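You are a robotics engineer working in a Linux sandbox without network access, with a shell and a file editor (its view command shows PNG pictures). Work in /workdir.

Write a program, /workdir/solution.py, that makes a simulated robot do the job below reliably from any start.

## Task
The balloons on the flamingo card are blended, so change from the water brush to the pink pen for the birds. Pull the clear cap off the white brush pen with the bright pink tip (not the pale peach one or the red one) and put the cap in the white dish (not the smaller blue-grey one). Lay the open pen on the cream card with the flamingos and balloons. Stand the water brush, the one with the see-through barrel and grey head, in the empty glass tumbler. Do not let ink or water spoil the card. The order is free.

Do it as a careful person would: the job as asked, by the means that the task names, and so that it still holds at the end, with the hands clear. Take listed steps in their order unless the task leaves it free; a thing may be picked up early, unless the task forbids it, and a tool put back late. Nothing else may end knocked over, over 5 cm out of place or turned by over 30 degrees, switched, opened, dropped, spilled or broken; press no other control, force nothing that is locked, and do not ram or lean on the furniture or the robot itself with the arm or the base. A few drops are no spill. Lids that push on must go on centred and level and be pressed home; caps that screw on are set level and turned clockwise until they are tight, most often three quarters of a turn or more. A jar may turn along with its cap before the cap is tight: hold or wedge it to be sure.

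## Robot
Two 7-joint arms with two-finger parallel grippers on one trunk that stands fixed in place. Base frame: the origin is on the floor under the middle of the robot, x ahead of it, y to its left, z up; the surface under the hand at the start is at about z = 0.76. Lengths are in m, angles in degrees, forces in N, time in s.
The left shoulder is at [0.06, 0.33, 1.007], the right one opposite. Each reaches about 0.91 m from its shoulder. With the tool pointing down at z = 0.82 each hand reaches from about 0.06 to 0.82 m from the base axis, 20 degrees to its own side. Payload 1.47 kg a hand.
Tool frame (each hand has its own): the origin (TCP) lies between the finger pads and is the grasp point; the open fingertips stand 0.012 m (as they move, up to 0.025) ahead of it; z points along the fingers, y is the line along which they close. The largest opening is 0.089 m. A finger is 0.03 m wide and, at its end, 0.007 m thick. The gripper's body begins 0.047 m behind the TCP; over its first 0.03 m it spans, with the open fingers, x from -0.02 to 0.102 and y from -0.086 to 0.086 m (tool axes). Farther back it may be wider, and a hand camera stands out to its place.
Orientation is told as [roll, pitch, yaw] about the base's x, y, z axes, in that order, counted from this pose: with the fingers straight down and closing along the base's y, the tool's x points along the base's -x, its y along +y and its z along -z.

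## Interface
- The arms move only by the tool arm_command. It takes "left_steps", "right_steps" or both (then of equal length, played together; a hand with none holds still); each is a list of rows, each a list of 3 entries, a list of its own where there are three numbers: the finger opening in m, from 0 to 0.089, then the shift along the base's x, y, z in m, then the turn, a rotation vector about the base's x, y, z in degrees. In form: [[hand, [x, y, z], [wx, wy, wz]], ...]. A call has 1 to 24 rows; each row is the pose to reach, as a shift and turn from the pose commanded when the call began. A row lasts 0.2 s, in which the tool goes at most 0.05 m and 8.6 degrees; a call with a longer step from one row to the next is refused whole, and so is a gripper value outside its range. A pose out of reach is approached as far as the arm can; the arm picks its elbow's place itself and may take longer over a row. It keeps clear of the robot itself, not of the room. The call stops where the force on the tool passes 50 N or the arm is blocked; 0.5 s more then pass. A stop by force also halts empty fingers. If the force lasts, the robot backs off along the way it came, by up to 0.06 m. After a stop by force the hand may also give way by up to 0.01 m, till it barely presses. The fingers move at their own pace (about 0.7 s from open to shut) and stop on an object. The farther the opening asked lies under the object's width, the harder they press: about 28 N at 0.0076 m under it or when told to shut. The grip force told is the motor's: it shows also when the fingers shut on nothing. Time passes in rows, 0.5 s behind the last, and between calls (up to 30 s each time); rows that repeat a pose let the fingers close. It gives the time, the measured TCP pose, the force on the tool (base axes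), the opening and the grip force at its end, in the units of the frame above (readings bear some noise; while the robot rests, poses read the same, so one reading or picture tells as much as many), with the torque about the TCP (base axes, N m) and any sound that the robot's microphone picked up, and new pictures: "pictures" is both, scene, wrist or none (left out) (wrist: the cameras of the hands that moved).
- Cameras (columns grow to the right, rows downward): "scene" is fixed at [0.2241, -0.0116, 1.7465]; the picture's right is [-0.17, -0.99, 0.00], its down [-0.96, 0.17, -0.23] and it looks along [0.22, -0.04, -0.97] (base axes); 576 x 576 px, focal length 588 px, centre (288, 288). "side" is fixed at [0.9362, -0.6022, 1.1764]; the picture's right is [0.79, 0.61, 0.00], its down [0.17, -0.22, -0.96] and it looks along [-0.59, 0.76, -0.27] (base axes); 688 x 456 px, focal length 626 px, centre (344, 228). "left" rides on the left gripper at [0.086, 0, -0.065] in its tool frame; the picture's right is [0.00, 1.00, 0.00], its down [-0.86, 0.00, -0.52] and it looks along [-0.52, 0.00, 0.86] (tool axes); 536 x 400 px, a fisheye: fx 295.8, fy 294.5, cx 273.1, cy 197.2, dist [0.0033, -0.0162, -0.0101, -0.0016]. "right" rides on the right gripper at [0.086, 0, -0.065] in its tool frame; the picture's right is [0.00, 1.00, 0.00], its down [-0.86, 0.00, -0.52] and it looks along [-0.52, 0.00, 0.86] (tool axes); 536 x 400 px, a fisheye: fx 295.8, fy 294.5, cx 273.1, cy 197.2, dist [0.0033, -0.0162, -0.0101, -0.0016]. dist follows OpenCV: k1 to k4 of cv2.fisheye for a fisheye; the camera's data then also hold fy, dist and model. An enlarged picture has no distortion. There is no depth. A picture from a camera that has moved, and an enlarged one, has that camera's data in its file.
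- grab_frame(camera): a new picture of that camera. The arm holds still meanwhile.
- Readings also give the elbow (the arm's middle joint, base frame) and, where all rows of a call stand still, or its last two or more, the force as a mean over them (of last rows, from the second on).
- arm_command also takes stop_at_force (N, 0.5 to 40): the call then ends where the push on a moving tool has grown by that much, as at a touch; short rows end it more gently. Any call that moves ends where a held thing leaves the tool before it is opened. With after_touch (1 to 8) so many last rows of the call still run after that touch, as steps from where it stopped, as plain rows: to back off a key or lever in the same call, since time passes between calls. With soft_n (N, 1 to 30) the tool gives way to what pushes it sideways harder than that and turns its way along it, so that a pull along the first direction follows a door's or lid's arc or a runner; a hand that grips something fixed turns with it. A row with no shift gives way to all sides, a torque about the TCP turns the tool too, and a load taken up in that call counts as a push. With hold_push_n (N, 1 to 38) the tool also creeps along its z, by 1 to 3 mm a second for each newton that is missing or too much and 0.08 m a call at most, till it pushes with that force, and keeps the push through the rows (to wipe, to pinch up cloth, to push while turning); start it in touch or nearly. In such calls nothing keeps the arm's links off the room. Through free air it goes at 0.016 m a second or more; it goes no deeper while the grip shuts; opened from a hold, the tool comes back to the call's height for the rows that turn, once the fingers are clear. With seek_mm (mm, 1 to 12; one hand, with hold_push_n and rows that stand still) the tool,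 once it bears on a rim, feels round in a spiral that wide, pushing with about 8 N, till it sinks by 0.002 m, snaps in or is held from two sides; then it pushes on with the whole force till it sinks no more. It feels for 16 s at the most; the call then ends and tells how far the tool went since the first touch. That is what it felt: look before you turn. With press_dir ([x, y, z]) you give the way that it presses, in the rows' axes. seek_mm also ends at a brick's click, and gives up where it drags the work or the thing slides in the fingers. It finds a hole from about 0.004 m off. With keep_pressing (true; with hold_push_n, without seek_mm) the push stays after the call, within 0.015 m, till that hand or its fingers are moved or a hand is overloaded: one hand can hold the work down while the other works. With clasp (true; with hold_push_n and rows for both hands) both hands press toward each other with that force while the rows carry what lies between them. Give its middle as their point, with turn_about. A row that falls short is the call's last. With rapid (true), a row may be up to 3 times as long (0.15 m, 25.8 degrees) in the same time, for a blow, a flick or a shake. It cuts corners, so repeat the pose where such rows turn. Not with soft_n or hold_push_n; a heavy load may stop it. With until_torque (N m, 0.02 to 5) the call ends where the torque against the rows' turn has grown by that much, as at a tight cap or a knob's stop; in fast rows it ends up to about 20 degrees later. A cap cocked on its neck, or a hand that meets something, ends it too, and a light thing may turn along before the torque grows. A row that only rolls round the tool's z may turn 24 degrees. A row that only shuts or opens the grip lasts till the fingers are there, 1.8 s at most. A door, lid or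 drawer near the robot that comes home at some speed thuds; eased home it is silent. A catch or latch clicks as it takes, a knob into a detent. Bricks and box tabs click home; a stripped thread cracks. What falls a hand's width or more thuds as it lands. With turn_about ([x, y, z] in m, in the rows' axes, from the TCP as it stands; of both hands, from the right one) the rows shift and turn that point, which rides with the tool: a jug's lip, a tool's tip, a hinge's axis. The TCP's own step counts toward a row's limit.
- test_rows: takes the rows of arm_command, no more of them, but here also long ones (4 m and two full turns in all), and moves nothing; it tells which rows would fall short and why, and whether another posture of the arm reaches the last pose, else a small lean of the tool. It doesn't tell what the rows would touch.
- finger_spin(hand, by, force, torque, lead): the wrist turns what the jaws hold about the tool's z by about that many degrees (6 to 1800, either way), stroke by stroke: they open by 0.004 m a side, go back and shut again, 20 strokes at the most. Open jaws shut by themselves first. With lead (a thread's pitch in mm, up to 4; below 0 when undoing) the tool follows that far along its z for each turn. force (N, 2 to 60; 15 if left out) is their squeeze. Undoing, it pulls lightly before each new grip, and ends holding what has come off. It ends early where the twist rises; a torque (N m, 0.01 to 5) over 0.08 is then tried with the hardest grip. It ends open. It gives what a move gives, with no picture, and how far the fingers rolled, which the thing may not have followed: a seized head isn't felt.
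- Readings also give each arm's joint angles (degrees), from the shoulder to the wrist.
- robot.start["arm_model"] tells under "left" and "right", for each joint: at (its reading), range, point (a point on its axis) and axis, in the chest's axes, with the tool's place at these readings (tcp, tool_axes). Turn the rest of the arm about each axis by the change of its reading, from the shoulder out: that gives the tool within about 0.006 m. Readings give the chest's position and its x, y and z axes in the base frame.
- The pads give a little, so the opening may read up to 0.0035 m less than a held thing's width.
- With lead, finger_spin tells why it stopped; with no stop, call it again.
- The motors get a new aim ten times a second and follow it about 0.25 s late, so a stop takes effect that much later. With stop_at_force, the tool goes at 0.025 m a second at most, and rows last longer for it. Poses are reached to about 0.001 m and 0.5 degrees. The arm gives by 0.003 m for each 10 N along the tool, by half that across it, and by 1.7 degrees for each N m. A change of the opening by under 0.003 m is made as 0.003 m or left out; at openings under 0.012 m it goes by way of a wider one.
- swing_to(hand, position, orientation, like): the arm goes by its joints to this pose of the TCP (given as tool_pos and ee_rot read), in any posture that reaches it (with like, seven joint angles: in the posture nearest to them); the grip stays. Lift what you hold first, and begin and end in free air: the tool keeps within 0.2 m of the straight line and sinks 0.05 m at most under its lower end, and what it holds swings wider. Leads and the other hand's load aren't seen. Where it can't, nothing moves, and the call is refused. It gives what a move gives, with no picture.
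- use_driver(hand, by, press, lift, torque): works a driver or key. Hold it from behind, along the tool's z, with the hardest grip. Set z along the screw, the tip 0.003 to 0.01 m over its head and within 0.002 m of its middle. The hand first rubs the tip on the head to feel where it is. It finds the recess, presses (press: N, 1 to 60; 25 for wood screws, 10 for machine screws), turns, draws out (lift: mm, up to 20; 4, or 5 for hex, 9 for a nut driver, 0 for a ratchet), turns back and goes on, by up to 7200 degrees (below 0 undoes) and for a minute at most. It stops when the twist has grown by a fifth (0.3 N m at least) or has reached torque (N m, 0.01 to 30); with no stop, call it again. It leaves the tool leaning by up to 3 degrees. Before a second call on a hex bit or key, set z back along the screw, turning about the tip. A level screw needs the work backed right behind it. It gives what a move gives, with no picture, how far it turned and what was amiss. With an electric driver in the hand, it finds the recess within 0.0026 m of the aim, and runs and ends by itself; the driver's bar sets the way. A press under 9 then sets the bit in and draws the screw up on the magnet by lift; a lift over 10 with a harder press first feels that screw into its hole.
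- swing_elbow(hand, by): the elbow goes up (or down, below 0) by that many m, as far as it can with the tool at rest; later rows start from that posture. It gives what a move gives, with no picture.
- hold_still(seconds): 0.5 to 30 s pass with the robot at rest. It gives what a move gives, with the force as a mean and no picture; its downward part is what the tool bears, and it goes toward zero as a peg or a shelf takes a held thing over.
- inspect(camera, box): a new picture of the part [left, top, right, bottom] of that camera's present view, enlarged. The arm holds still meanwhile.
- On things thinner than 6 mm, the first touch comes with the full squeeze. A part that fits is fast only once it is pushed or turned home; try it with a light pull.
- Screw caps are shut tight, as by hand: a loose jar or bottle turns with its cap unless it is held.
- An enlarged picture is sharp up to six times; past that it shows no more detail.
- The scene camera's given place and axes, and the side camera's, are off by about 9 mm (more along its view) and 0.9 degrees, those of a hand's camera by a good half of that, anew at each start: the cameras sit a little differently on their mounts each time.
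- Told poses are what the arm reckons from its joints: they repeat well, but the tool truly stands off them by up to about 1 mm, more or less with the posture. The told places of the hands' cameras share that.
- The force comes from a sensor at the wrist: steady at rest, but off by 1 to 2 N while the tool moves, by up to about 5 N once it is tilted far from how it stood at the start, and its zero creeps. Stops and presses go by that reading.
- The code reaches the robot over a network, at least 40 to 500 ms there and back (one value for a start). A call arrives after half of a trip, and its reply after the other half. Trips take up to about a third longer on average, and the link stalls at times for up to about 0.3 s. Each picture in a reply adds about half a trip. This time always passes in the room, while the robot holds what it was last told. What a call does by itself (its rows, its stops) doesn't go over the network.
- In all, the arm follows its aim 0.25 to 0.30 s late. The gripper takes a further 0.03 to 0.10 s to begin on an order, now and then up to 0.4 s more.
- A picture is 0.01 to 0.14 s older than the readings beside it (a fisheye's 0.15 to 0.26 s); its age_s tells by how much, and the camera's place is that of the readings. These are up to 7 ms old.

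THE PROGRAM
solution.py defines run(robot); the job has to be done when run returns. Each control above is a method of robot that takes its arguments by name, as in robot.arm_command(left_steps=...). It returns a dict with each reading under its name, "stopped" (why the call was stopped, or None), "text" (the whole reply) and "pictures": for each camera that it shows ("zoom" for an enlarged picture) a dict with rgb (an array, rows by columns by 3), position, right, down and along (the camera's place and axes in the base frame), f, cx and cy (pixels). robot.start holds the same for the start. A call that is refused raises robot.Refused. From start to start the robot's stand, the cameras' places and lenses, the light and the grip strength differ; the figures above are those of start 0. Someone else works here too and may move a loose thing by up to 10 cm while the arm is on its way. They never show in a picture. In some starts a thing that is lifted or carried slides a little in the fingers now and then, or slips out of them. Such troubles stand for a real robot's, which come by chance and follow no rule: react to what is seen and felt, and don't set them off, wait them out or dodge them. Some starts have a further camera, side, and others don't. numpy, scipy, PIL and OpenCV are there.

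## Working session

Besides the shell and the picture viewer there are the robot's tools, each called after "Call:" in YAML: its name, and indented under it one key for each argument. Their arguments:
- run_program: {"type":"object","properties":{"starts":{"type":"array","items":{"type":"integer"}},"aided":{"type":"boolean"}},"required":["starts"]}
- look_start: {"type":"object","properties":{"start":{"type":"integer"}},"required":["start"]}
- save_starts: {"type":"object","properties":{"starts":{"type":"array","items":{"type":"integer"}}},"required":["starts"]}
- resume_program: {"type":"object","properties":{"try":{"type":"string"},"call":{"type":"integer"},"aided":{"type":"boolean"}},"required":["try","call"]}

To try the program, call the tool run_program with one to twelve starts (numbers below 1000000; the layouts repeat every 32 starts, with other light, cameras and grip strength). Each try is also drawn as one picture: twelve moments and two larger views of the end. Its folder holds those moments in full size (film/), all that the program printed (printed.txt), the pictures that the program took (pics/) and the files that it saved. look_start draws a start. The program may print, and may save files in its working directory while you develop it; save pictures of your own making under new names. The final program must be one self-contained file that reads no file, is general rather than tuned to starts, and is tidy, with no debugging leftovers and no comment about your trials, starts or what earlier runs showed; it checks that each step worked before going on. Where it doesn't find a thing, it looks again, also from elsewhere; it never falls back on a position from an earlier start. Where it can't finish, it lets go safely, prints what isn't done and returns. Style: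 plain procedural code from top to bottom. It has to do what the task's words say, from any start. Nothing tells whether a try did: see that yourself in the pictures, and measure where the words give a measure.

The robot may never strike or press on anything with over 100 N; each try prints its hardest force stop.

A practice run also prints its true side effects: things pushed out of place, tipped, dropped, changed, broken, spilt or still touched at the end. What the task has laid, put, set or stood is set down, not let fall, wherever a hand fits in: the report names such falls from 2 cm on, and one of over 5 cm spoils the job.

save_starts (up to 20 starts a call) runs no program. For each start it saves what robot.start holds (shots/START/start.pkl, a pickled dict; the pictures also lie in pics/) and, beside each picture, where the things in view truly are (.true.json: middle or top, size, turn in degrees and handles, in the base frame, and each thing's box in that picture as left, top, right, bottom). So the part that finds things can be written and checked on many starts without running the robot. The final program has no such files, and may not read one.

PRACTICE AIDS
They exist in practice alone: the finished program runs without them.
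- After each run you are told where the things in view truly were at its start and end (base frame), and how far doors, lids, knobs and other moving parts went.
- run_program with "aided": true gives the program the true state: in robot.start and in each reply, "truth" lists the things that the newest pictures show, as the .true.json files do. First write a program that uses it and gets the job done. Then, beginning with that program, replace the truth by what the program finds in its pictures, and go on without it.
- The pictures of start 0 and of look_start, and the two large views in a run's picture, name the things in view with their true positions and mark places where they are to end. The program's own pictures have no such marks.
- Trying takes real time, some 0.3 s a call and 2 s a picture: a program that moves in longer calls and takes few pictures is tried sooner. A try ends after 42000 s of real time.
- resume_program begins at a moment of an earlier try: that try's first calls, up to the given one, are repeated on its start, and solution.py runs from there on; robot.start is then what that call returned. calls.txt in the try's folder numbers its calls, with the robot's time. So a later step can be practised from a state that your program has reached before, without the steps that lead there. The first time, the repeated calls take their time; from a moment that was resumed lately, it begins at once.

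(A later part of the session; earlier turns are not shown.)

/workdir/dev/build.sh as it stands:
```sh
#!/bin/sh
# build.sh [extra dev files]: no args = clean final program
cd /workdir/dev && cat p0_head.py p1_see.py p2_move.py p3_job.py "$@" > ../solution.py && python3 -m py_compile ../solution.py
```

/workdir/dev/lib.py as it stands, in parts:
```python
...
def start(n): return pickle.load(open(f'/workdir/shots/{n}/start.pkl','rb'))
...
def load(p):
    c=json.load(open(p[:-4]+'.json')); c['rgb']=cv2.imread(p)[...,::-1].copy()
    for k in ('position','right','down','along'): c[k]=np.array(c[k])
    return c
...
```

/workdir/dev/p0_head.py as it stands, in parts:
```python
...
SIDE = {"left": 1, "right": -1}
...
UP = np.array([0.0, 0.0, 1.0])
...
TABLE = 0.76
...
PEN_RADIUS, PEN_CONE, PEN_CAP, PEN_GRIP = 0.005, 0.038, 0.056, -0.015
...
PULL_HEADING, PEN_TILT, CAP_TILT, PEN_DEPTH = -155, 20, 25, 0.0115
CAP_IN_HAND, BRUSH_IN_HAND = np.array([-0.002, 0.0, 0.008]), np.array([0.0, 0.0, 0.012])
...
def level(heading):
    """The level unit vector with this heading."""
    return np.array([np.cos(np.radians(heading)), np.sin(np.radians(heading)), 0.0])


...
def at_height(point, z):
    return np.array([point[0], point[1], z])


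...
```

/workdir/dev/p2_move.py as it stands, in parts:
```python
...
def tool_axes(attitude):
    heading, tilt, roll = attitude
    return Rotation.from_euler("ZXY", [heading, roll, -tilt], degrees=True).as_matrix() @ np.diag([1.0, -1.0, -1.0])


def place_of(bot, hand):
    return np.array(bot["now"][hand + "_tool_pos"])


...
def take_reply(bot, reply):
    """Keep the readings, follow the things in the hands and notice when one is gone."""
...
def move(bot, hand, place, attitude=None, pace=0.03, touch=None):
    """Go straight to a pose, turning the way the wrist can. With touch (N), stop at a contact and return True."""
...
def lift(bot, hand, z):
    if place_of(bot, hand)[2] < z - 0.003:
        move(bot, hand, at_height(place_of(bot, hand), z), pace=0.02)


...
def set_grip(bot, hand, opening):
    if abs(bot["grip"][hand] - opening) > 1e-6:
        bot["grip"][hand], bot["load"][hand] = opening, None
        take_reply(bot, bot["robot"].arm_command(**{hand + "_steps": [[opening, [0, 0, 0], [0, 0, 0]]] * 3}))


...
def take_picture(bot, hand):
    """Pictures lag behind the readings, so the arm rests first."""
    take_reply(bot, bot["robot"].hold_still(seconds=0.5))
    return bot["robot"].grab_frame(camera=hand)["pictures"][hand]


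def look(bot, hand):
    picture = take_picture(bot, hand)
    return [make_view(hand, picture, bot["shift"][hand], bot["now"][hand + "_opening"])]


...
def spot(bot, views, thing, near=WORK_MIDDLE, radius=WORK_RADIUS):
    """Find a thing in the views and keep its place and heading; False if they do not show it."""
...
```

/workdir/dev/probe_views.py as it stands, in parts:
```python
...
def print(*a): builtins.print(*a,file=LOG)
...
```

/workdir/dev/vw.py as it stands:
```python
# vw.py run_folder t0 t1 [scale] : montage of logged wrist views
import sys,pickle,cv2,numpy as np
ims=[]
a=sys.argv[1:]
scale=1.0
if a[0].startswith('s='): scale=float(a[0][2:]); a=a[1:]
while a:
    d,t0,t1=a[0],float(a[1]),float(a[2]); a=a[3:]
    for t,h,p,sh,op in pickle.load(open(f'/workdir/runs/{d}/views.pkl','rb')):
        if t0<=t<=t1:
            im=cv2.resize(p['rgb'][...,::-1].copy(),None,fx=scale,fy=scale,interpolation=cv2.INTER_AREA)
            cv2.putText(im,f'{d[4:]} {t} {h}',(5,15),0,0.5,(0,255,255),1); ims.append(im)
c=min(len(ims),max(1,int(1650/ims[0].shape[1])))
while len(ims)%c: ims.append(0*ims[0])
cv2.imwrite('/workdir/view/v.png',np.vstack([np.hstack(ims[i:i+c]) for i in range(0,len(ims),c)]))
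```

View /workdir/view/v.png

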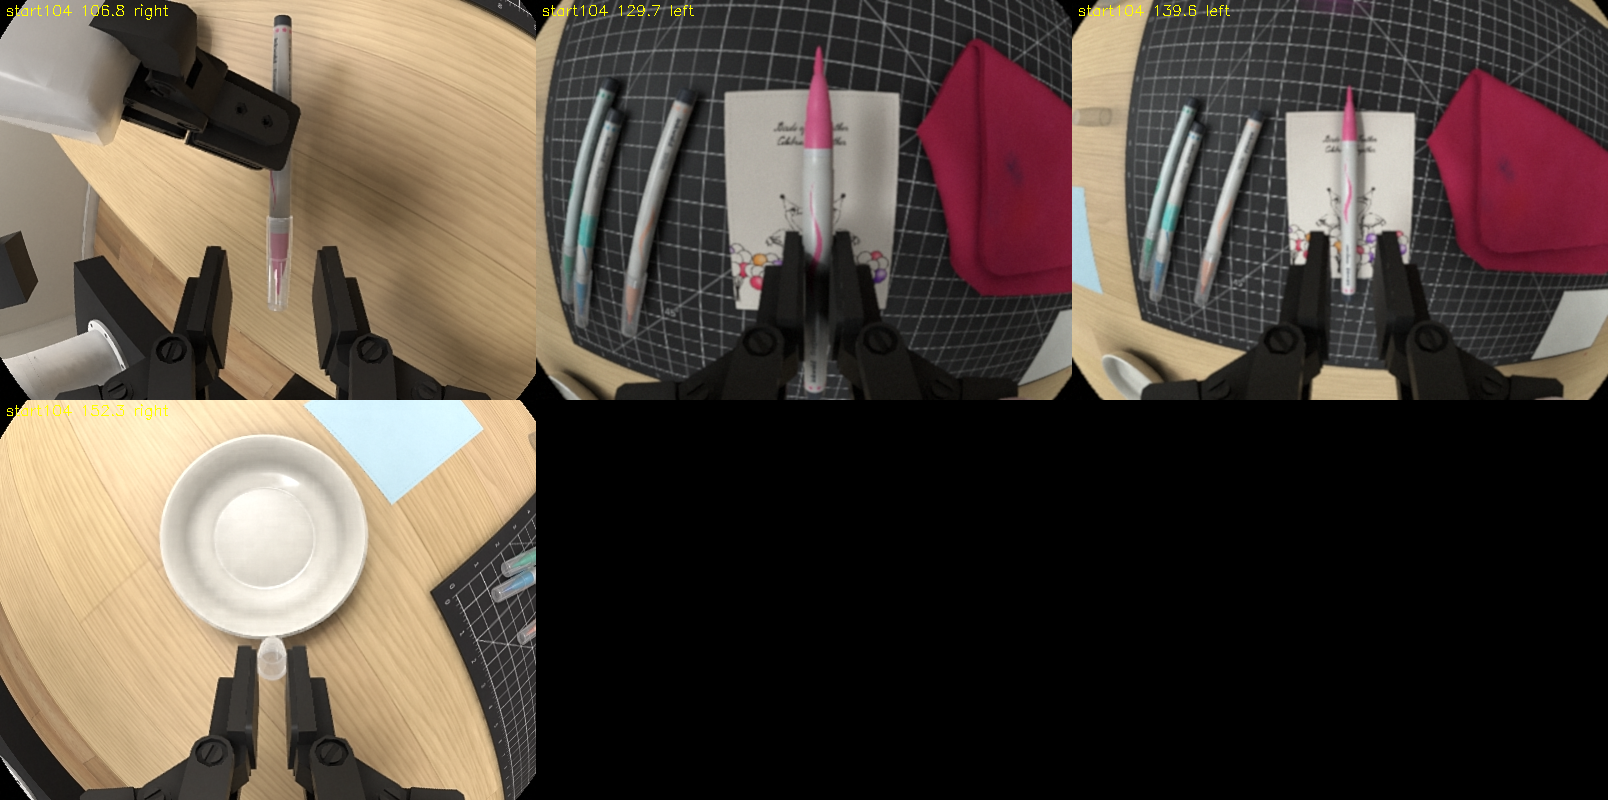

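```bash
cd /workdir
python3 - <<'EOF'
import pickle,cv2,numpy as np
ims=[]
for s in [100,101,102,103,104,105,106,107,108,109,111]:
    V=pickle.load(open(f'runs/018_start{s}/views.pkl','rb'))
    t,h,p,sh,op=V[-1] if s==104 else V[-2]
    im=p['rgb'][130:400,180:370,::-1].copy(); cv2.putText(im,f'{s} {op}',(5,15),0,0.5,(0,0,255),1); ims.append(im)
V=pickle.load(open(f'runs/018_start110/views.pkl','rb'))
for t,h,p,sh,op in V[-4:]:
    im=cv2.resize(p['rgb'][:,130:412,::-1],(190,270)); cv2.putText(im,f'110 {t}',(5,15),0,0.5,(0,0,255),1); ims.append(im)
ims.append(ims[0]*0)
cv2.imwrite('view/v.png',np.vstack([np.hstack(ims[:8]),np.hstack(ims[8:])]))
EOF
sed -n 62,72p runs/018_start110/calls.txt | cut -c1-220; grep tip runs/018_start110/log.txt; sed -n 66,86p runs/018_start104/calls.txt | cut -c1-200; cat dev/probe_pull.py | sed -n 60,107p
```

```text
62 129.8 s arm_command
63 131.7 s arm_command
64 134.1 s arm_command
65 136.6 s arm_command
66 139.1 s arm_command
67 142.2 s arm_command
68 144.5 s arm_command
69 146.8 s arm_command
70 148.9 s swing_to
71 150.4 s arm_command
72 152.9 s arm_command
120.8 fit pen_tip_shape 1 0.96 [0.499 0.087 0.794] -6.0
157.7 fit pen_tip_shape 1 0.95 [0.485 0.095 0.817] 8.0
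194.3 fit pen_tip_shape 1 0.95 [0.485 0.094 0.815] 6.0
231.2 fit pen_tip_shape 1 0.95 [0.485 0.094 0.815] 9.0
66 122.1 s arm_command
67 126.1 s arm_command
68 128.6 s arm_command
69 129.7 s hold_still
70 129.8 s grab_frame
71 132.5 s arm_command
72 134.6 s arm_command
73 136.0 s arm_command
74 138.5 s arm_command
75 139.6 s hold_still
76 139.7 s grab_frame
77 144.0 s arm_command
78 146.0 s swing_to
79 148.5 s arm_command
80 151.1 s arm_command
81 152.3 s hold_still
82 152.4 s grab_frame
83 153.9 s arm_command
84 154.8 s arm_command
85 155.9 s arm_command
86 156.7 s arm_command
        if t['name'] in NAMES:
            k=NAMES[t['name']]
            if k in T and k not in show and k!='head' and np.linalg.norm(T[k]-t['centre'])>0.004: print('MOVED',tag,k,T[k],t['centre'],t.get('yaw'))
            T[k]=np.array(t['centre']); T[k+'_']=t
    T.setdefault('others',T['card']-[0.719,0.052,0.765]+np.array([[0.636,0.196,0.771],[0.646,0.15,0.771],[0.653,0.204,0.771]]))
    caps=[t for t in tr if t['name']=='pen cap' and np.linalg.norm(T['others']-t['centre'],axis=1).min()>0.015 and t['centre'][0]<0.8]
    T['capseen']=bool(caps)
    if caps:
        ref=T.get('cap',T['pen'])
        t=min(caps,key=lambda t:np.linalg.norm(ref-t['centre']))
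        T['cap']=np.array(t['centre']);T['cap_']=t
    print(tag,[(k,T[k+'_']['centre'],T[k+'_'].get('tilt'),T[k+'_'].get('yaw')) for k in show])

def elbow(robot,h):
    try: S['r']=robot.swing_elbow(hand=h,by=0.2)
    except robot.Refused as e: print('refused',e); return
    print('  elbow',h,S['r']['t'],np.round(S['r'][h+'_joint angles']),S['r']['stopped'])
def run(robot):
    S['r']=robot.start; truth(); out=[]
    S['jaw']={'left':0.04,'right':0.035}
    TL=20
    T0={k:T[k].copy() for k in ('pen','brush','glass','dish','card')}
    for k in range(2):
        a=T['cap']-T['pen']; h=bearing(a); a=level(h)
        g=T['pen']-0.015*a; R=axes(h,TL)
        move(robot,{'left':([g[0],g[1],0.85],R),'right':([0.40,-0.25,1.02],axes(20,0))},pictures='scene'); truth('over pen')
    move(robot,{'left':([g[0],g[1],0.7905],R)},speed=0.02); truth('at pen'); p=T['pen'].copy()
    jaws(robot,'left',0.0); out.append(S['r']['left_finger_force'])
    move(robot,{'left':(pose('left')[0]+[0,0,0.04],R)},speed=0.01)
    W=np.array([T['dish'][0]-0.02,T['dish'][1]-0.15,0.83]); H=-155
    move(robot,{'left':(W,axes(H,TL,30))},speed=0.02,pictures='wrist'); truth('work',['pen','cap']); out.append(S['r']['stopped'])
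    a=level(H); c=T['pen']+0.056*a
    R=axes(H+180,25,30); off=np.array([-0.002,0,0.008])
    back=axes(H+180,0,30)[:,2]
    move(robot,{'right':(c-R@off-0.12*back+0.06*a,R)})
    move(robot,{'right':(c-R@off-0.04*back,R)})
    move(robot,{'right':(c-R@off,R)},speed=0.01)
    jaws(robot,'right',0.0)
    jaws(robot,'left',0.022)
    move(robot,{'left':(pose('left')[0]+axes(-155,0,30)[:,2]*0.014,None)},speed=0.004)
    jaws(robot,'left',0.0)
    f0=np.dot(S['r']['right_contact_force'],a); F=[]
    for k in range(16):
        r=S['r']=robot.arm_command(right_steps=[[0,(a*0.0015).tolist(),[0,0,0]]],left_steps=[[0,(-a*0.0015).tolist(),[0,0,0]]])
        F.append(round(-float(np.dot(r['right_contact_force'],a)-f0),1))
        if r.get('heard') or r['stopped']: out+= [r.get('heard'),r['stopped']]; break
    truth('end'); T['pen']=p
    builtins.print(out,F[-4:],[(k,T[k]-T0[k]) for k in T0 if np.linalg.norm(T[k]-T0[k])>0.004])
```

View /workdir/view/v.png

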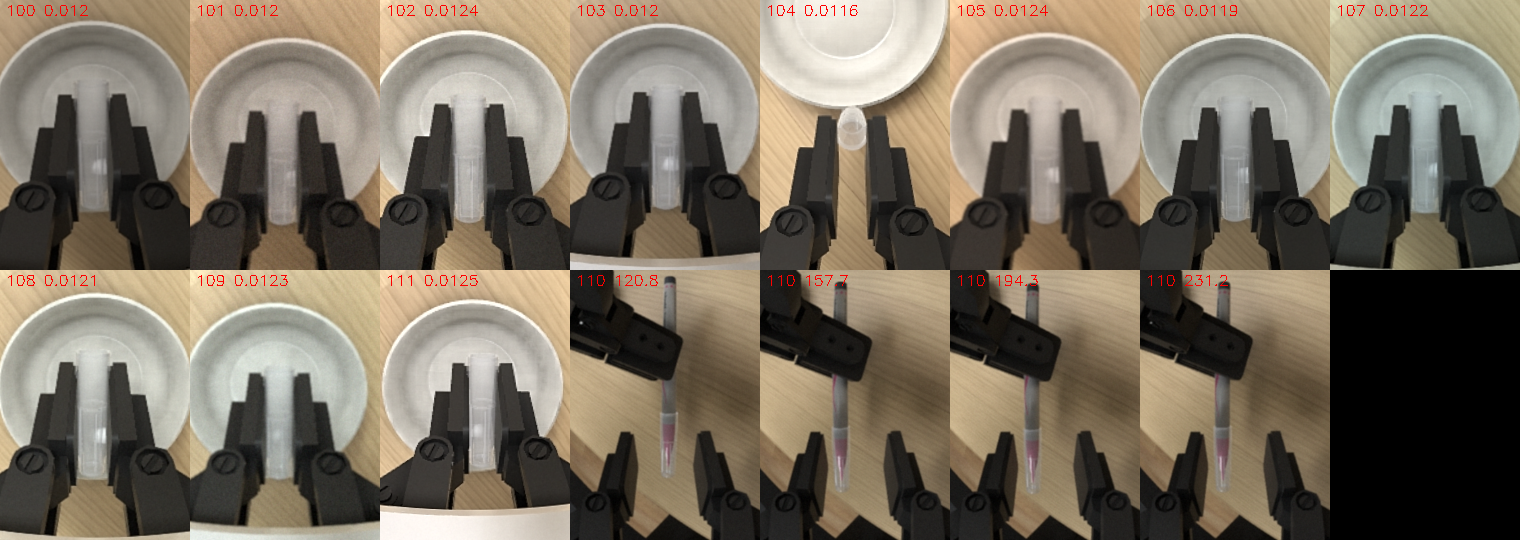

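```bash
cd /workdir && cat > dev/x_pull.py <<'EOF'


def run(robot):
    bot = {"robot": robot, "now": robot.start, "grip": dict.fromkeys(SIDE, 0.0), "load": {"left":"pen","right":"cap"},
           "shift": {}, "places": {}, "surveys": 0}
    axis=level(PULL_HEADING)
    f0=-np.dot(bot["now"]["right_contact_force"], axis)
    def pull(ds,**k):
        rows = {hand + "_steps": [[0.0, (-side * d / 2000 * axis).tolist(), [0, 0, 0]] for d in ds] for hand, side in SIDE.items()}
        r=bot["now"]=robot.arm_command(**rows,**k)
        print(ds,round(-np.dot(r["right_contact_force"], axis)-f0,1),r.get('heard'),r['stopped'],r['left_opening'],r['right_opening'],r['left_finger_force'],r['right_finger_force'])
        return r.get('heard')
    pull([44,44])
EOF
dev/build.sh x_pull.py
```

```text
(no output)
```

Call:
resume_program:
  try: "runs/018_start110"
  call: 63

```text
start 110: the program ran to its end; ended at 133 s after 1 calls; force stops 0; side effects: pen foxglove is still touched; pen foxglove/cap is still touched; picture: runs/019_start110/film.png
truly, at the start (base frame, m): foxglove brush pen middle [0.434, 0.094, 0.765], turned -90.0 degrees; flamingo card middle [0.769, 0.052, 0.765], its own corners [[0.707, 0.085, 0.765], [0.718, 0.003, 0.765], [0.83, 0.019, 0.765], [0.819, 0.1, 0.765]], 100% lying open; water brush middle [0.665, -0.055, 0.813], turned -90.0 degrees; tumbler middle [0.525, -0.14, 0.806], turned -90.0 degrees; brush head middle [0.665, -0.055, 0.881], turned -90.0 degrees; pen cap middle [0.38, 0.105, 0.766], turned -90.0 degrees; bead dish middle [0.525, 0.26, 0.776], turned -90.0 degrees; blank white card middle [0.667, -0.216, 0.765], its own corners [[0.625, -0.272, 0.765], [0.707, -0.273, 0.765], [0.709, -0.16, 0.765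], [0.627, -0.159, 0.765]], 100% lying open; sponge middle [0.68, -0.375, 0.776]
truly, at the end (base frame, m): foxglove brush pen middle [0.5, 0.088, 0.796], turned 110.0 degrees; flamingo card middle [0.769, 0.052, 0.765], its own corners [[0.707, 0.085, 0.765], [0.718, 0.003, 0.765], [0.83, 0.019, 0.765], [0.819, 0.1, 0.765]], 100% lying open; water brush middle [0.523, -0.14, 0.82], turned -90.0 degrees; tumbler middle [0.525, -0.14, 0.806], turned -90.0 degrees; pen cap middle [0.45, 0.065, 0.798], turned 110.0 degrees; bead dish middle [0.525, 0.26, 0.776], turned -90.0 degrees; pen cap middle [0.696, 0.15, 0.771], turned -103.0 degrees; pen cap middle [0.686, 0.196, 0.771], turned -105.0 degrees; pen cap middle [0.703, 0.204, 0.771], turned 72.0 degrees; brush head middle [0.523, -0.14, 0.888], turned -90.0 degrees; harbour brush pen middle [0.739, 0.18, 0.77], turned -105.0 degrees; melon brush pen middle [0.749, 0.136, 0.77], turned -103.0 degrees; lagoon brush pen middle [0.756, 0.187, 0.77], turned 72.0 degrees; blue card middle [0.685, 0.335, 0.76], its own corners [[0.626, 0.372, 0.76], [0.631, 0.29, 0.76], [0.744, 0.298, 0.76], [0.739, 0.38, 0.76]], 100% lying open; glass craft mat middle [0.8, -0.021, 0.762], turned -90.0 degrees; blank white card middle [0.667, -0.216, 0.765], its own corners [[0.625, -0.272, 0.765], [0.707, -0.273, 0.765], [0.709, -0.16, 0.765], [0.627, -0.159, 0.765]], 100% lying open
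[44, 44] 16.1 None None 0.0101 0.0121 21.2 21.1
```

```bash
cd /workdir
cat > dev/x_pull.py <<'EOF'


def run(robot):
    np.set_printoptions(suppress=True, precision=3)
    bot = {"robot": robot, "now": robot.start, "grip": dict.fromkeys(SIDE, 0.0), "load": {"left":"pen","right":"cap"},
           "shift": {}, "places": {}, "surveys": 0}
    axis=level(PULL_HEADING)
    left, right = (PULL_HEADING, PEN_TILT, 30), (PULL_HEADING + 180, CAP_TILT, 30)
    IN = dict(zip(SIDE,(tool_axes((heading, 0, roll))[:, 2] for heading, _, roll in (left, right))))
    def both(l,r,n=2):
        bot["now"]=robot.arm_command(left_steps=[[bot['grip']['left'],list(l*min((i+1)/(n-1),1)),[0,0,0]] for i in range(n)],right_steps=[[bot['grip']['right'],list(r*min((i+1)/(n-1),1)),[0,0,0]] for i in range(n)])
        return bot["now"]
    def test(tag,steps,sign=1):
        f0=-np.dot(bot["now"]["right_contact_force"], axis); F=[]
        for d in steps:
            r=both(-sign*d/2000*axis,sign*d/2000*axis)
            F.append(round(float(-np.dot(r["right_contact_force"], axis)-f0),1))
            if r.get('heard') or r['stopped']: F+=[r.get('heard'),r['stopped']]; break
        print(tag,F,r['left_opening'],r['right_opening'])
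        return r.get('heard')
    both(0.015*UP,0.015*UP,4)
    home={h:place_of(bot,h) for h in SIDE}
    def regrip(h,p,opening=0.0):
        set_grip(bot,h,0.022)
        try: move(bot,h,p,pace=0.005)
        except RuntimeError as e: print(e)
        print(h,(place_of(bot,h)-p)*1000)
        set_grip(bot,h,opening)
    regrip('left',home['left']+0.0145*IN['left'])
    regrip('right',home['right']+0.011*IN['right'])
    robot.grab_frame(camera='right'); robot.grab_frame(camera='left')
    test('deep',[12,4,4,4,3,3,3,3,3,3])
    robot.grab_frame(camera='right'); robot.grab_frame(camera='left')
EOF
dev/build.sh x_pull.py
```

```text
(no output)
```

Call:
resume_program:
  try: "runs/018_start110"
  call: 63

```text
start 110: the program ran to its end; ended at 159 s after 21 calls; force stops 0; side effects: pen foxglove is still touched; pen foxglove/cap is still touched; picture: runs/020_start110/film.png
truly, at the start (base frame, m): foxglove brush pen middle [0.434, 0.094, 0.765], turned -90.0 degrees; flamingo card middle [0.769, 0.052, 0.765], its own corners [[0.707, 0.085, 0.765], [0.718, 0.003, 0.765], [0.83, 0.019, 0.765], [0.819, 0.1, 0.765]], 100% lying open; water brush middle [0.665, -0.055, 0.813], turned -90.0 degrees; tumbler middle [0.525, -0.14, 0.806], turned -90.0 degrees; brush head middle [0.665, -0.055, 0.881], turned -90.0 degrees; pen cap middle [0.38, 0.105, 0.766], turned -90.0 degrees; bead dish middle [0.525, 0.26, 0.776], turned -90.0 degrees; blank white card middle [0.667, -0.216, 0.765], its own corners [[0.625, -0.272, 0.765], [0.707, -0.273, 0.765], [0.709, -0.16, 0.765], [0.627, -0.159, 0.765]], 100% lying open; sponge middle [0.68, -0.375, 0.776]
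truly, at the end (base frame, m): foxglove brush pen middle [0.503, 0.088, 0.811], turned 109.0 degrees; flamingo card middle [0.769, 0.052, 0.765], its own corners [[0.707, 0.085, 0.765], [0.718, 0.003, 0.765], [0.83, 0.019, 0.765], [0.819, 0.1, 0.765]], 100% lying open; water brush middle [0.523, -0.14, 0.82], turned -90.0 degrees; tumbler middle [0.525, -0.14, 0.806], turned -90.0 degrees; pen cap middle [0.452, 0.065, 0.813], turned 110.0 degrees; bead dish middle [0.525, 0.26, 0.776], turned -90.0 degrees; pen cap middle [0.696, 0.15, 0.771], turned -103.0 degrees; pen cap middle [0.686, 0.196, 0.771], turned -105.0 degrees; pen cap middle [0.703, 0.204, 0.771], turned 72.0 degrees; brush head middle [0.523, -0.14, 0.888], turned -90.0 degrees; melon brush pen middle [0.749, 0.136, 0.77], turned -103.0 degrees; harbour brush pen middle [0.739, 0.18, 0.77], turned -105.0 degrees; lagoon brush pen middle [0.756, 0.187, 0.77], turned 72.0 degrees; blue card middle [0.685, 0.335, 0.76], its own corners [[0.626, 0.372, 0.76], [0.631, 0.29, 0.76], [0.744, 0.298, 0.76], [0.739, 0.38, 0.76]], 100% lying open; glass craft mat middle [0.8, -0.021, 0.762], turned -90.0 degrees; blank white card middle [0.667, -0.216, 0.765], its own corners [[0.625, -0.272, 0.765], [0.707, -0.273, 0.765], [0.709, -0.16, 0.765], [0.627, -0.159, 0.765]], 100% lying open
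left [-0.364 -0.129  0.257]
right [ 0.224  0.315 -0.074]
deep [10.0, 12.8, 16.4, 17.7, 18.4, 14.6, 16.7, 19.0, 17.8, 17.4] 0.0097 0.0113
```

```bash
cd /workdir
python3 - <<'EOF'
s=open('dev/x_pull.py').read()
i=s.index("    regrip('left',home['left']+0.0145")
s=s[:i].replace("        print(h,(place_of(bot,h)-p)*1000)\n","")+'''
    att={'left':left,'right':right}
    def reset():
        set_grip(bot,'right',0.022); move(bot,'left',home['left'],left,pace=0.005); move(bot,'right',home['right'],right,pace=0.005)
        set_grip(bot,'right',0.0)
    def wiggle(tag,rows_fn,n=4,pre=19):
        f0=np.array(bot["now"]["right_contact_force"]); F=[]
        both(-pre/2000*axis,pre/2000*axis,4)
        mouth=-0.024*axis+tool_axes(right)@CAP_IN_HAND
        for k in range(n):
            sh,rot=rows_fn(k)
            r=bot['now']=robot.arm_command(right_steps=[[0,list((sh+0.002*axis)*u),list(rot*u)] for u in (.25,.5,.75,1,1)],turn_about=list(mouth))
            f=np.array(r["right_contact_force"])-f0
            F.append((round(float(-f@axis),1),round(float(np.linalg.norm(f)),1),round(float(np.linalg.norm(r['right_moment'])),2),r['left_opening'],r['right_opening']))
            if r.get('heard') or r['stopped']: F+=[r.get('heard'),r['stopped']]; break
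        print(tag,F)
        return r.get('heard')
    Z=np.zeros(3); y=np.cross(UP,axis)
    if wiggle('twist',lambda k:(Z,axis*[12,-24,24,-12][k])): return
    reset()
    if wiggle('bend',lambda k:(Z,IN['right']*[5,-10,10,-5][k])): return
    reset()
    if wiggle('side',lambda k:(y*[.004,.003,-.014,.007][k],Z)): return
    reset()
    robot.grab_frame(camera='right')
'''
open('dev/x_pull.py','w').write(s)
EOF
dev/build.sh x_pull.py
```

```text
(no output)
```

Call:
resume_program:
  try: "runs/018_start110"
  call: 63

```text
start 110: the program crashed; ended at 149 s after 9 calls; force stops 0; side effects: pen foxglove is still touched; picture: runs/021_start110/film.png
truly, at the start (base frame, m): foxglove brush pen middle [0.434, 0.094, 0.765], turned -90.0 degrees; flamingo card middle [0.769, 0.052, 0.765], its own corners [[0.707, 0.085, 0.765], [0.718, 0.003, 0.765], [0.83, 0.019, 0.765], [0.819, 0.1, 0.765]], 100% lying open; water brush middle [0.665, -0.055, 0.813], turned -90.0 degrees; tumbler middle [0.525, -0.14, 0.806], turned -90.0 degrees; brush head middle [0.665, -0.055, 0.881], turned -90.0 degrees; pen cap middle [0.38, 0.105, 0.766], turned -90.0 degrees; bead dish middle [0.525, 0.26, 0.776], turned -90.0 degrees; blank white card middle [0.667, -0.216, 0.765], its own corners [[0.625, -0.272, 0.765], [0.707, -0.273, 0.765], [0.709, -0.16, 0.765], [0.627, -0.159, 0.765]], 100% lying open; sponge middle [0.68, -0.375, 0.776]
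truly, at the end (base frame, m): foxglove brush pen middle [0.494, 0.088, 0.813], turned 112.0 degrees; flamingo card middle [0.769, 0.052, 0.765], its own corners [[0.707, 0.085, 0.765], [0.718, 0.003, 0.765], [0.83, 0.019, 0.765], [0.819, 0.1, 0.765]], 100% lying open; water brush middle [0.523, -0.14, 0.82], turned -90.0 degrees; tumbler middle [0.525, -0.14, 0.806], turned -90.0 degrees; pen cap middle [0.444, 0.065, 0.814], turned 112.0 degrees; bead dish middle [0.525, 0.26, 0.776], turned -90.0 degrees; pen cap middle [0.696, 0.15, 0.771], turned -103.0 degrees; pen cap middle [0.686, 0.196, 0.771], turned -105.0 degrees; pen cap middle [0.703, 0.204, 0.771], turned 72.0 degrees; brush head middle [0.523, -0.14, 0.888], turned -90.0 degrees; harbour brush pen middle [0.739, 0.18, 0.77], turned -105.0 degrees; melon brush pen middle [0.749, 0.136, 0.77], turned -103.0 degrees; lagoon brush pen middle [0.756, 0.187, 0.77], turned 72.0 degrees; blue card middle [0.685, 0.335, 0.76], its own corners [[0.626, 0.372, 0.76], [0.631, 0.29, 0.76], [0.744, 0.298, 0.76], [0.739, 0.38, 0.76]], 100% lying open; glass craft mat middle [0.8, -0.021, 0.762], turned -90.0 degrees; blank white card middle [0.667, -0.216, 0.765], its own corners [[0.625, -0.272, 0.765], [0.707, -0.273, 0.765], [0.709, -0.16, 0.765], [0.627, -0.159, 0.765]], 100% lying open
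twist [(14.9, 15.6, 0.2, 0.0101, 0.0121), (14.3, 14.7, 0.19, 0.0101, 0.0121), (14.4, 14.8, 0.07, 0.0101, 0.0117), (15.1, 15.3, 0.17, 0.0101, 0.0117)]
Traceback (most recent call last):
  File "solution.py", line 855, in run
    reset()
    ~~~~~^^
  File "solution.py", line 839, in reset
    set_grip(bot,'right',0.022); move(bot,'left',home['left'],left,pace=0.005); move(bot,'right',home['right'],right,pace=0.005)
                                                                                ~~~~^^^^^^^^^^^^^^^^^^^^^^^^^^^^^^^^^^^^^^^^^^^^
  File "solution.py", line 411, in move
    raise RuntimeError(f"the {hand} hand fell short of a pose")
RuntimeError: the right hand fell short of a pose
```

```bash
cd /workdir && python3 - <<'EOF'
s=open('dev/x_pull.py').read()
i=s.index("    if wiggle('twist'")
s=s[:i]+'''
    if wiggle('bend',lambda k:(Z,IN['right']*[5,-10,5][k]),3): return
    print(np.round(bot['now']['right_joint angles']))
    if wiggle('side',lambda k:(y*[.005,.005,-.02,.01][k],Z),4,pre=0): return
    print(bot['now']['right_contact_force'],np.round(bot['now']['right_joint angles']))
'''
s=s.replace('f0=np.array(bot["now"]["right_contact_force"]); F=[]','f0=np.array(robot.start["right_contact_force"]); F=[]')
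open('dev/x_pull.py','w').write(s)
EOF
dev/build.sh x_pull.py
```

```text
(no output)
```

Call:
resume_program:
  try: "runs/018_start110"
  call: 63

```text
start 110: the program ran to its end; ended at 150 s after 10 calls; force stops 0; side effects: pen foxglove is still touched; pen foxglove/cap is still touched; picture: runs/022_start110/film.png
truly, at the start (base frame, m): foxglove brush pen middle [0.434, 0.094, 0.765], turned -90.0 degrees; flamingo card middle [0.769, 0.052, 0.765], its own corners [[0.707, 0.085, 0.765], [0.718, 0.003, 0.765], [0.83, 0.019, 0.765], [0.819, 0.1, 0.765]], 100% lying open; water brush middle [0.665, -0.055, 0.813], turned -90.0 degrees; tumbler middle [0.525, -0.14, 0.806], turned -90.0 degrees; brush head middle [0.665, -0.055, 0.881], turned -90.0 degrees; pen cap middle [0.38, 0.105, 0.766], turned -90.0 degrees; bead dish middle [0.525, 0.26, 0.776], turned -90.0 degrees; blank white card middle [0.667, -0.216, 0.765], its own corners [[0.625, -0.272, 0.765], [0.707, -0.273, 0.765], [0.709, -0.16, 0.765], [0.627, -0.159, 0.765]], 100% lying open; sponge middle [0.68, -0.375, 0.776]
truly, at the end (base frame, m): foxglove brush pen middle [0.488, 0.082, 0.812], turned 108.0 degrees; flamingo card middle [0.769, 0.052, 0.765], its own corners [[0.707, 0.085, 0.765], [0.718, 0.003, 0.765], [0.83, 0.019, 0.765], [0.819, 0.1, 0.765]], 100% lying open; water brush middle [0.523, -0.14, 0.82], turned -90.0 degrees; tumbler middle [0.525, -0.14, 0.806], turned -90.0 degrees; pen cap middle [0.438, 0.059, 0.815], turned 110.0 degrees; bead dish middle [0.525, 0.26, 0.776], turned -90.0 degrees; pen cap middle [0.696, 0.15, 0.771], turned -103.0 degrees; pen cap middle [0.686, 0.196, 0.771], turned -105.0 degrees; brush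 head middle [0.523, -0.14, 0.888], turned -90.0 degrees; pen cap middle [0.703, 0.204, 0.771], turned 72.0 degrees; melon brush pen middle [0.749, 0.136, 0.77], turned -103.0 degrees; harbour brush pen middle [0.739, 0.18, 0.77], turned -105.0 degrees; lagoon brush pen middle [0.756, 0.187, 0.77], turned 72.0 degrees; blue card middle [0.685, 0.335, 0.76], its own corners [[0.626, 0.372, 0.76], [0.631, 0.29, 0.76], [0.744, 0.298, 0.76], [0.739, 0.38, 0.76]], 100% lying open; glass craft mat middle [0.8, -0.021, 0.762], turned -90.0 degrees; blank white card middle [0.667, -0.216, 0.765], its own corners [[0.625, -0.272, 0.765], [0.707, -0.273, 0.765], [0.709, -0.16, 0.765], [0.627, -0.159, 0.765]], 100% lying open
bend [(13.5, 14.3, 0.06, 0.0101, 0.0121), (15.0, 16.1, 0.57, 0.0105, 0.0125), (15.0, 15.8, 0.16, 0.0101, 0.0121)]
[ 33.  18.  14. 128.  94.  11. -63.]
side [(16.6, 17.7, 0.14, 0.0101, 0.0121), (18.1, 19.7, 0.12, 0.0105, 0.0121), (17.0, 18.5, 0.42, 0.0101, 0.0121), (18.1, 18.7, 0.24, 0.0101, 0.0121)]
[16.1, 9.1, -5.1] [ 33.  17.  14. 129.  96.  11. -64.]
```

```bash
cd /workdir
cat > dev/x_slip.py <<'EOF'


def run(robot):
    np.set_printoptions(suppress=True, precision=3)
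    bot = {"robot": robot, "now": robot.start, "grip": {'left':0.0168,'right':0.0}, "load": {"left":None,"right":"cap"},
           "shift": {}, "places": {}, "surveys": 0}
    ims=[robot.grab_frame(camera='right')['pictures']['right']['rgb']]
    print(robot.start['right_opening'])
    move(bot,'right',np.array([0.44,0.15,0.835]),(54,25,0),pace=0.02); print(bot['now']['right_opening'],bot['now']['text'][-300:])
    ims+=[robot.grab_frame(camera='right')['pictures']['right']['rgb']]
    move(bot,'right',np.array([0.521,0.308,0.88]),(54,25,0),pace=0.02); print(bot['now']['right_opening'])
    ims+=[robot.grab_frame(camera='right')['pictures']['right']['rgb']]
    cv2.imwrite('m.png',np.hstack(ims)[...,::-1])
EOF
dev/build.sh x_slip.py
```

```text
(no output)
```

Call:
resume_program:
  try: "runs/018_start104"
  call: 78

```text
start 104: the program ran to its end; ended at 152 s after 5 calls; force stops 0; side effects: pen foxglove/cap is still touched; picture: runs/023_start104/film.png
truly, at the start (base frame, m): foxglove brush pen middle [0.434, 0.144, 0.765], turned -90.0 degrees; flamingo card middle [0.769, 0.102, 0.765], its own corners [[0.707, 0.135, 0.765], [0.718, 0.053, 0.765], [0.83, 0.069, 0.765], [0.819, 0.15, 0.765]], 100% lying open; water brush middle [0.665, -0.005, 0.813], turned -90.0 degrees; tumbler middle [0.525, -0.09, 0.806], turned -90.0 degrees; pen cap middle [0.38, 0.155, 0.766], turned -90.0 degrees; brush head middle [0.665, -0.005, 0.881], turned -90.0 degrees; bead dish middle [0.525, 0.31, 0.776], turned -90.0 degrees
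truly, at the end (base frame, m): foxglove brush pen middle [0.769, 0.103, 0.77], turned 176.0 degrees; flamingo card middle [0.769, 0.102, 0.765], its own corners [[0.707, 0.135, 0.765], [0.719, 0.053, 0.765], [0.831, 0.069, 0.765], [0.819, 0.15, 0.765]], 100% lying open; water brush middle [0.524, -0.093, 0.82], turned -90.0 degrees; tumbler middle [0.525, -0.09, 0.806], turned -90.0 degrees; pen cap middle [0.533, 0.324, 0.839], turned -167.0 degrees; bead dish middle [0.525, 0.31, 0.776], turned -90.0 degrees; pen cap middle [0.686, 0.246, 0.771], turned -105.0 degrees; blue card middle [0.685, 0.385, 0.76], its own corners [[0.626, 0.422, 0.76], [0.631, 0.34, 0.76], [0.744, 0.348, 0.76], [0.739, 0.43, 0.76]], 100% lying open; pen cap middle [0.703, 0.254, 0.771], turned 72.0 degrees; pen cap middle [0.696, 0.2, 0.771], turned -103.0 degrees; harbour brush pen middle [0.739, 0.23, 0.77], turned -105.0 degrees; lagoon brush pen middle [0.756, 0.237, 0.77], turned 72.0 degrees; melon brush pen middle [0.749, 0.186, 0.77], turned -103.0 degrees; gift box lid middle [0.685, 0.53, 0.788], turned -94.0 degrees; gift box middle [0.685, 0.53, 0.776], turned -94.0 degrees; water brush cap middle [0.81, 0.315, 0.78], turned -90.0 degrees
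0.0124
0.0116 6
right_finger_force: 27.6
right_joint angles: [65.4, 25.4, -12.9, 117.3, 21.7, 13.6, -19.2]
right_elbow: [0.142, -0.1781, 1.2499]
right joints allow a turn about the tool's z of: [220.0, -220.0]
chest position: [0.0003, 0.0001, 1.0069]
chest axes: [[1.0, 0.0, 0.0], [0.0, 1.0, 0.0], [0.0, 0.0, 1.0]]
0.0116
```

View /workdir/runs/023_start104/m.png

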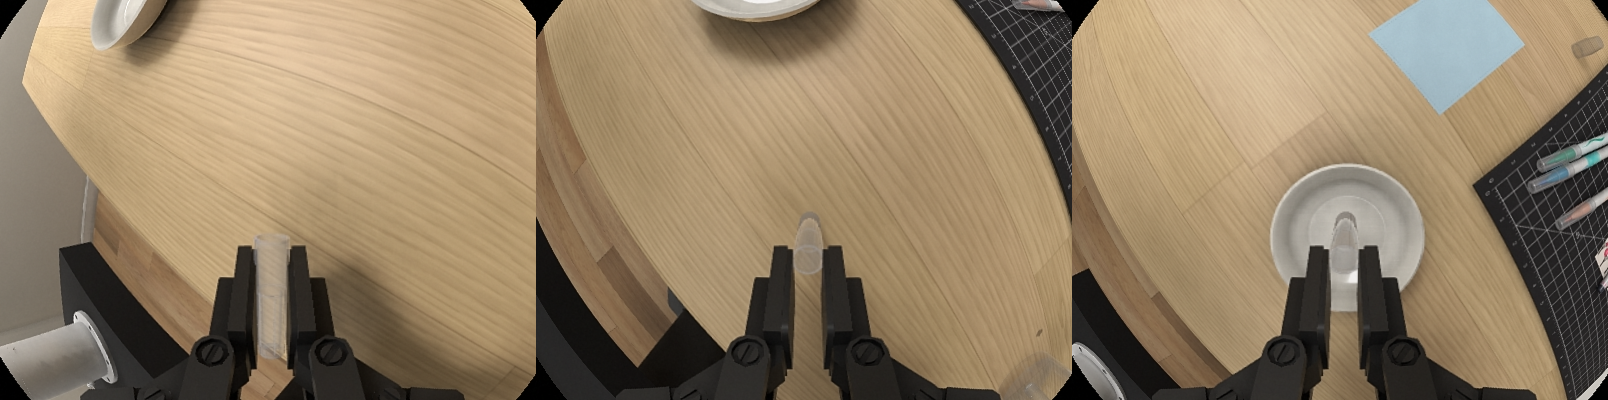

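```bash
cd /workdir
ls -d runs/*start5; tail -5 runs/007_start5/printed.txt | cut -c1-250; grep -n "left the tool" runs/*start5/printed.txt | cut -c1-250; tail -2 runs/007_start5/calls.txt; printf '\n\ndef run(robot):\n    robot.hold_still(seconds=1)\n' > dev/x_none.py; dev/build.sh x_none.py
```

```text
runs/007_start5
runs/017_start5
open [('cap', [0.416, 0.106, 0.765], 91, -71.0)]
  t 123.9 right err [-0.7 -0.6 -1.3] [54.5 24.9  0.1] F [0.0, 0.1, -0.1] o 0.02 0.1 [ 93.  53. -54.  83.  58.  45. -30.]
off [('pen', [0.719, 0.052, 0.77], 90, -161.0), ('cap', [0.416, 0.106, 0.765], 91, -71.0)]
  t 127.3 right err [ 0.8  0.1 -0.1] [40.3  0.3 -0.2] F [-0.2, 0.0, -0.3] o 0.02 0.1 [129.  26. -98. 108.  26.  77. -17.]
end [('pen', [0.719, 0.052, 0.77], 90, -161.0), ('cap', [0.416, 0.106, 0.765], 91, -71.0), ('brush', [0.475, -0.14, 0.82], 0, -92.0)]
runs/007_start5/printed.txt:74:   EXTRA ['stopped in row 9 (right hand): the held thing left the tool; the commanded pose is now the measured one']
51 123.9 s arm_command
52 127.3 s arm_command
```

```bash
cd /workdir && sed -n 66,78p runs/007_start5/printed.txt | cut -c1-200; grep -n "dish" dev/aided1.py | cut -c1-200
```

```text
  t 94.6 left err [-0.5  0.4 -0.7] [ 7.6 20.1 -0.1] F [0.8, 0.2, -0.7] o 0.0099 28.2 [ 35.  47. -12.  84.  -5.  33.  39.]
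down [('pen', [0.719, 0.052, 0.772], 91, 87.0), ('card', [0.719, 0.052, 0.765], None, None), ('cap', [0.34, -0.016, 0.809], 88, 110.0)]
  jaws left 0.016 0.0161 0.0 [1.0, 0.1, -0.6] None
open [('pen', [0.719, 0.052, 0.77], 90, -161.0), ('card', [0.719, 0.052, 0.765], None, None), ('cap', [0.34, -0.016, 0.809], 88, 110.0)]
  t 99.2 left err [-0.6 -0.2  0. ] [ 7.6 20.1 -0.1] F [0.8, 0.1, -0.8] o 0.0161 0.1 [ 35.  42. -12.  84.  -5.  39.  38.]
off [('pen', [0.719, 0.052, 0.77], 90, -161.0), ('card', [0.719, 0.052, 0.765], None, None), ('cap', [0.34, -0.016, 0.809], 88, 110.0)]
  t 102.8 left err [-0.2 -0.2 -0.1] [ 0.  -0.1  0. ] F [-0.2, 0.2, -0.2] o 0.0161 0.0 [ 20.   4. -12. 107.   1.  69.   9.]
  t 106.0 left err [ 0.3  0.8 -0.2] [39.9 -0.2 -0.2] F [0.0, 0.1, 0.0] o 0.0161 0.0 [ -0. -12. -29. 122.  -6.  68.  13.]
   EXTRA ['stopped in row 9 (right hand): the held thing left the tool; the commanded pose is now the measured one']
  t 108.6 right err [ -65.8 -142.6   -8.7] [39.7 24.6 14.9] F [-0.1, -0.3, -0.6] o 0.0 23.3 [103.  31. -53. 122.  78.  29. -44.]
over dish [('pen', [0.719, 0.052, 0.77], 90, -161.0), ('cap', [0.416, 0.106, 0.765], 91, -71.0)]
  t 111.8 right err [ 0.3 -0.2 -0.5] [55.  24.8  0. ] F [-0.2, 0.2, 0.5] o 0.0 22.5 [ 91.  56. -50.  83.  60.  41. -33.]
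over dish [('pen', [0.719, 0.052, 0.77], 90, -161.0), ('cap', [0.416, 0.106, 0.765], 91, -71.0)]
53:NAMES={'foxglove brush pen':'pen','water brush':'brush','brush head':'head','tumbler':'glass','bead dish':'dish','flamingo card':'card'}
105:    W=np.array([T['dish'][0]-0.02,T['dish'][1]-0.15,0.83]); H=-155
131:        d=T['dish']; R=axes(bearing(d-SH['right']),25)
132:        move(robot,{'right':([d[0],d[1],0.84],R)},speed=0.02,pictures='both'); truth('over dish',['pen','cap'])
```

Call:
resume_program:
  try: "runs/007_start5"
  call: 52

```text
start 5: the program ran to its end; ended at 130 s after 1 calls; force stops 0; side effects: none; picture: runs/024_start5/film.png
truly, at the start (base frame, m): foxglove brush pen middle [0.384, 0.094, 0.765], turned -90.0 degrees; flamingo card middle [0.719, 0.052, 0.765], its own corners [[0.657, 0.085, 0.765], [0.668, 0.004, 0.765], [0.78, 0.019, 0.765], [0.769, 0.1, 0.765]], 100% lying open; water brush middle [0.615, -0.055, 0.813], turned -90.0 degrees; tumbler middle [0.475, -0.14, 0.806], turned -90.0 degrees; pen cap middle [0.33, 0.105, 0.766], turned -90.0 degrees; bead dish middle [0.475, 0.26, 0.776], turned -90.0 degrees; brush head middle [0.615, -0.055, 0.881], turned -90.0 degrees; blank white card middle [0.617, -0.216, 0.765], its own corners [[0.575, -0.272, 0.765], [0.657, -0.273, 0.765], [0.659, -0.16, 0.765], [0.577, -0.159, 0.765]], 100% lying open; pen cap middle [0.636, 0.196, 0.771], turned -105.0 degrees; pen cap middle [0.646, 0.15, 0.771], turned -103.0 degrees
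truly, at the end (base frame, m): foxglove brush pen middle [0.719, 0.052, 0.77], turned -161.0 degrees; flamingo card middle [0.719, 0.052, 0.765], its own corners [[0.657, 0.085, 0.765], [0.668, 0.004, 0.765], [0.78, 0.019, 0.765], [0.769, 0.1, 0.765]], 100% lying open; water brush middle [0.475, -0.14, 0.82], turned -92.0 degrees; tumbler middle [0.475, -0.14, 0.806], turned -90.0 degrees; brush head middle [0.475, -0.14, 0.888], turned -92.0 degrees; pen cap middle [0.416, 0.106, 0.765], turned -71.0 degrees; gift box lid middle [0.635, 0.48, 0.788], turned -94.0 degrees; gift box middle [0.635, 0.48, 0.776], turned -94.0 degrees; bead dish middle [0.476, 0.259, 0.776], turned -90.0 degrees; pen cap middle [0.646, 0.15, 0.771], turned -103.0 degrees; blue card middle [0.635, 0.335, 0.76], its own corners [[0.576, 0.372, 0.76], [0.581, 0.29, 0.76], [0.694, 0.298, 0.76], [0.689, 0.38, 0.76]], 100% lying open; pen cap middle [0.636, 0.196, 0.771], turned -105.0 degrees; blank white card middle [0.617, -0.216, 0.765], its own corners [[0.575, -0.272, 0.765], [0.657, -0.273, 0.765], [0.659, -0.16, 0.765], [0.577, -0.159, 0.765]], 100% lying open; rubber stamp middle [0.755, 0.56, 0.772], turned -86.0 degrees; pen cap middle [0.653, 0.204, 0.771], turned 72.0 degrees; melon brush pen middle [0.699, 0.136, 0.77], turned -103.0 degrees
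```

```bash
cd /workdir
cat > dev/x_strip.py <<'EOF'


def run(robot):
    import pickle
    np.set_printoptions(suppress=True, precision=4)
    sh={h:s for t,h,p,s,o in pickle.load(open('/workdir/runs/018_start110/views.pkl','rb'))} if 0 else SHIFTS
    bot = {"robot": robot, "now": robot.start, "grip": {'left':0.0,'right':0.035}, "load": {"left":"pen","right":None},
           "shift": sh, "places": {}, "surveys": 0}
    ims=[]
    def snap(h): ims.append(take_picture(bot,h)['rgb']); cv2.imwrite('m.png',np.hstack(ims)[:,:,::-1])
    def tell(tag):
        r=bot['now']; print(tag,place_of(bot,'left')[2],place_of(bot,'right')[2],r['left_contact_force'],r['right_contact_force'],r['left_opening'],r['right_opening'],r['left_finger_force'],r['right_finger_force'],r.get('heard'),r['stopped'])
    axis=level(PULL_HEADING)
    left, right = (PULL_HEADING, PEN_TILT, 30), (PULL_HEADING + 180, CAP_TILT, 30)
    left_in, right_in = (tool_axes((heading, 0, roll))[:, 2] for heading, _, roll in (left, right))
    move(bot,'right',place_of(bot,'right')-0.12*right_in+0.03*axis,right)
    move(bot,'right',place_of(bot,'right')-0.08*right_in,(right[0],10,30))
    move(bot,'left',place_of(bot,'left')+0.02*axis,(PULL_HEADING,PEN_TILT,0))
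    move(bot,'left',at_height(place_of(bot,'left'),TABLE+0.02),pace=0.005,touch=3)
    set_grip(bot,'left',0.017)
    lift(bot,'left',TABLE+0.11)
    print(spot(bot,look(bot,'left'),'pen',place_of(bot,'left'),0.05),bot['places']['pen'])
    pen,heading=bot['places']['pen']; pen=at_height(pen,TABLE+PEN_RADIUS); axis=level(heading)
    left, right = (heading, PEN_TILT, 30), (heading + 180, CAP_TILT, 30)
    pin=pen-0.05*axis-tool_axes(left)@[-0.013,0,0.028]
    set_grip(bot,'left',0.007)
    move(bot,'left',pin-0.015*left_in,left)
    move(bot,'left',pin+0.005*left_in,left,pace=0.003,touch=3); tell('touch'); print(place_of(bot,'left')-pin)
    hook=pen+0.025*axis-tool_axes(right)@[-0.015,0,0.025]
    set_grip(bot,'right',0.016)
    move(bot,'right',hook-0.12*right_in+0.05*axis,right)
    move(bot,'right',hook-0.04*right_in,right); snap('right')
    move(bot,'right',hook+0.008*right_in,right,pace=0.003,touch=3); tell('hook'); print(place_of(bot,'right')-hook)
    set_grip(bot,'right',0.011); tell('closed'); snap('right')
    take_reply(bot,robot.arm_command(left_steps=[[0.007,[0,0,0],[0,0,0]]]*8,hold_push_n=32,press_dir=[0,0,-1],keep_pressing=True)); tell('press')
    for d in [5,4,4,4,4,4,4]:
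        take_reply(bot,robot.arm_command(right_steps=[[0.011,list(axis*d/1000),[0,0,0]]]*2)); tell('pull')
        if bot['now'].get('heard'): break
    snap('right')
EOF
python3 - <<'EOF'
import pickle
sh={h:list(map(float,s)) for t,h,p,s,o in pickle.load(open('/workdir/runs/018_start110/views.pkl','rb'))}
open('/workdir/dev/x_sh110.py','w').write('\n\nSHIFTS={k:np.array(v) for k,v in %r.items()}\n'%sh)
EOF
dev/build.sh x_sh110.py x_strip.py
```

```text
(no output)
```

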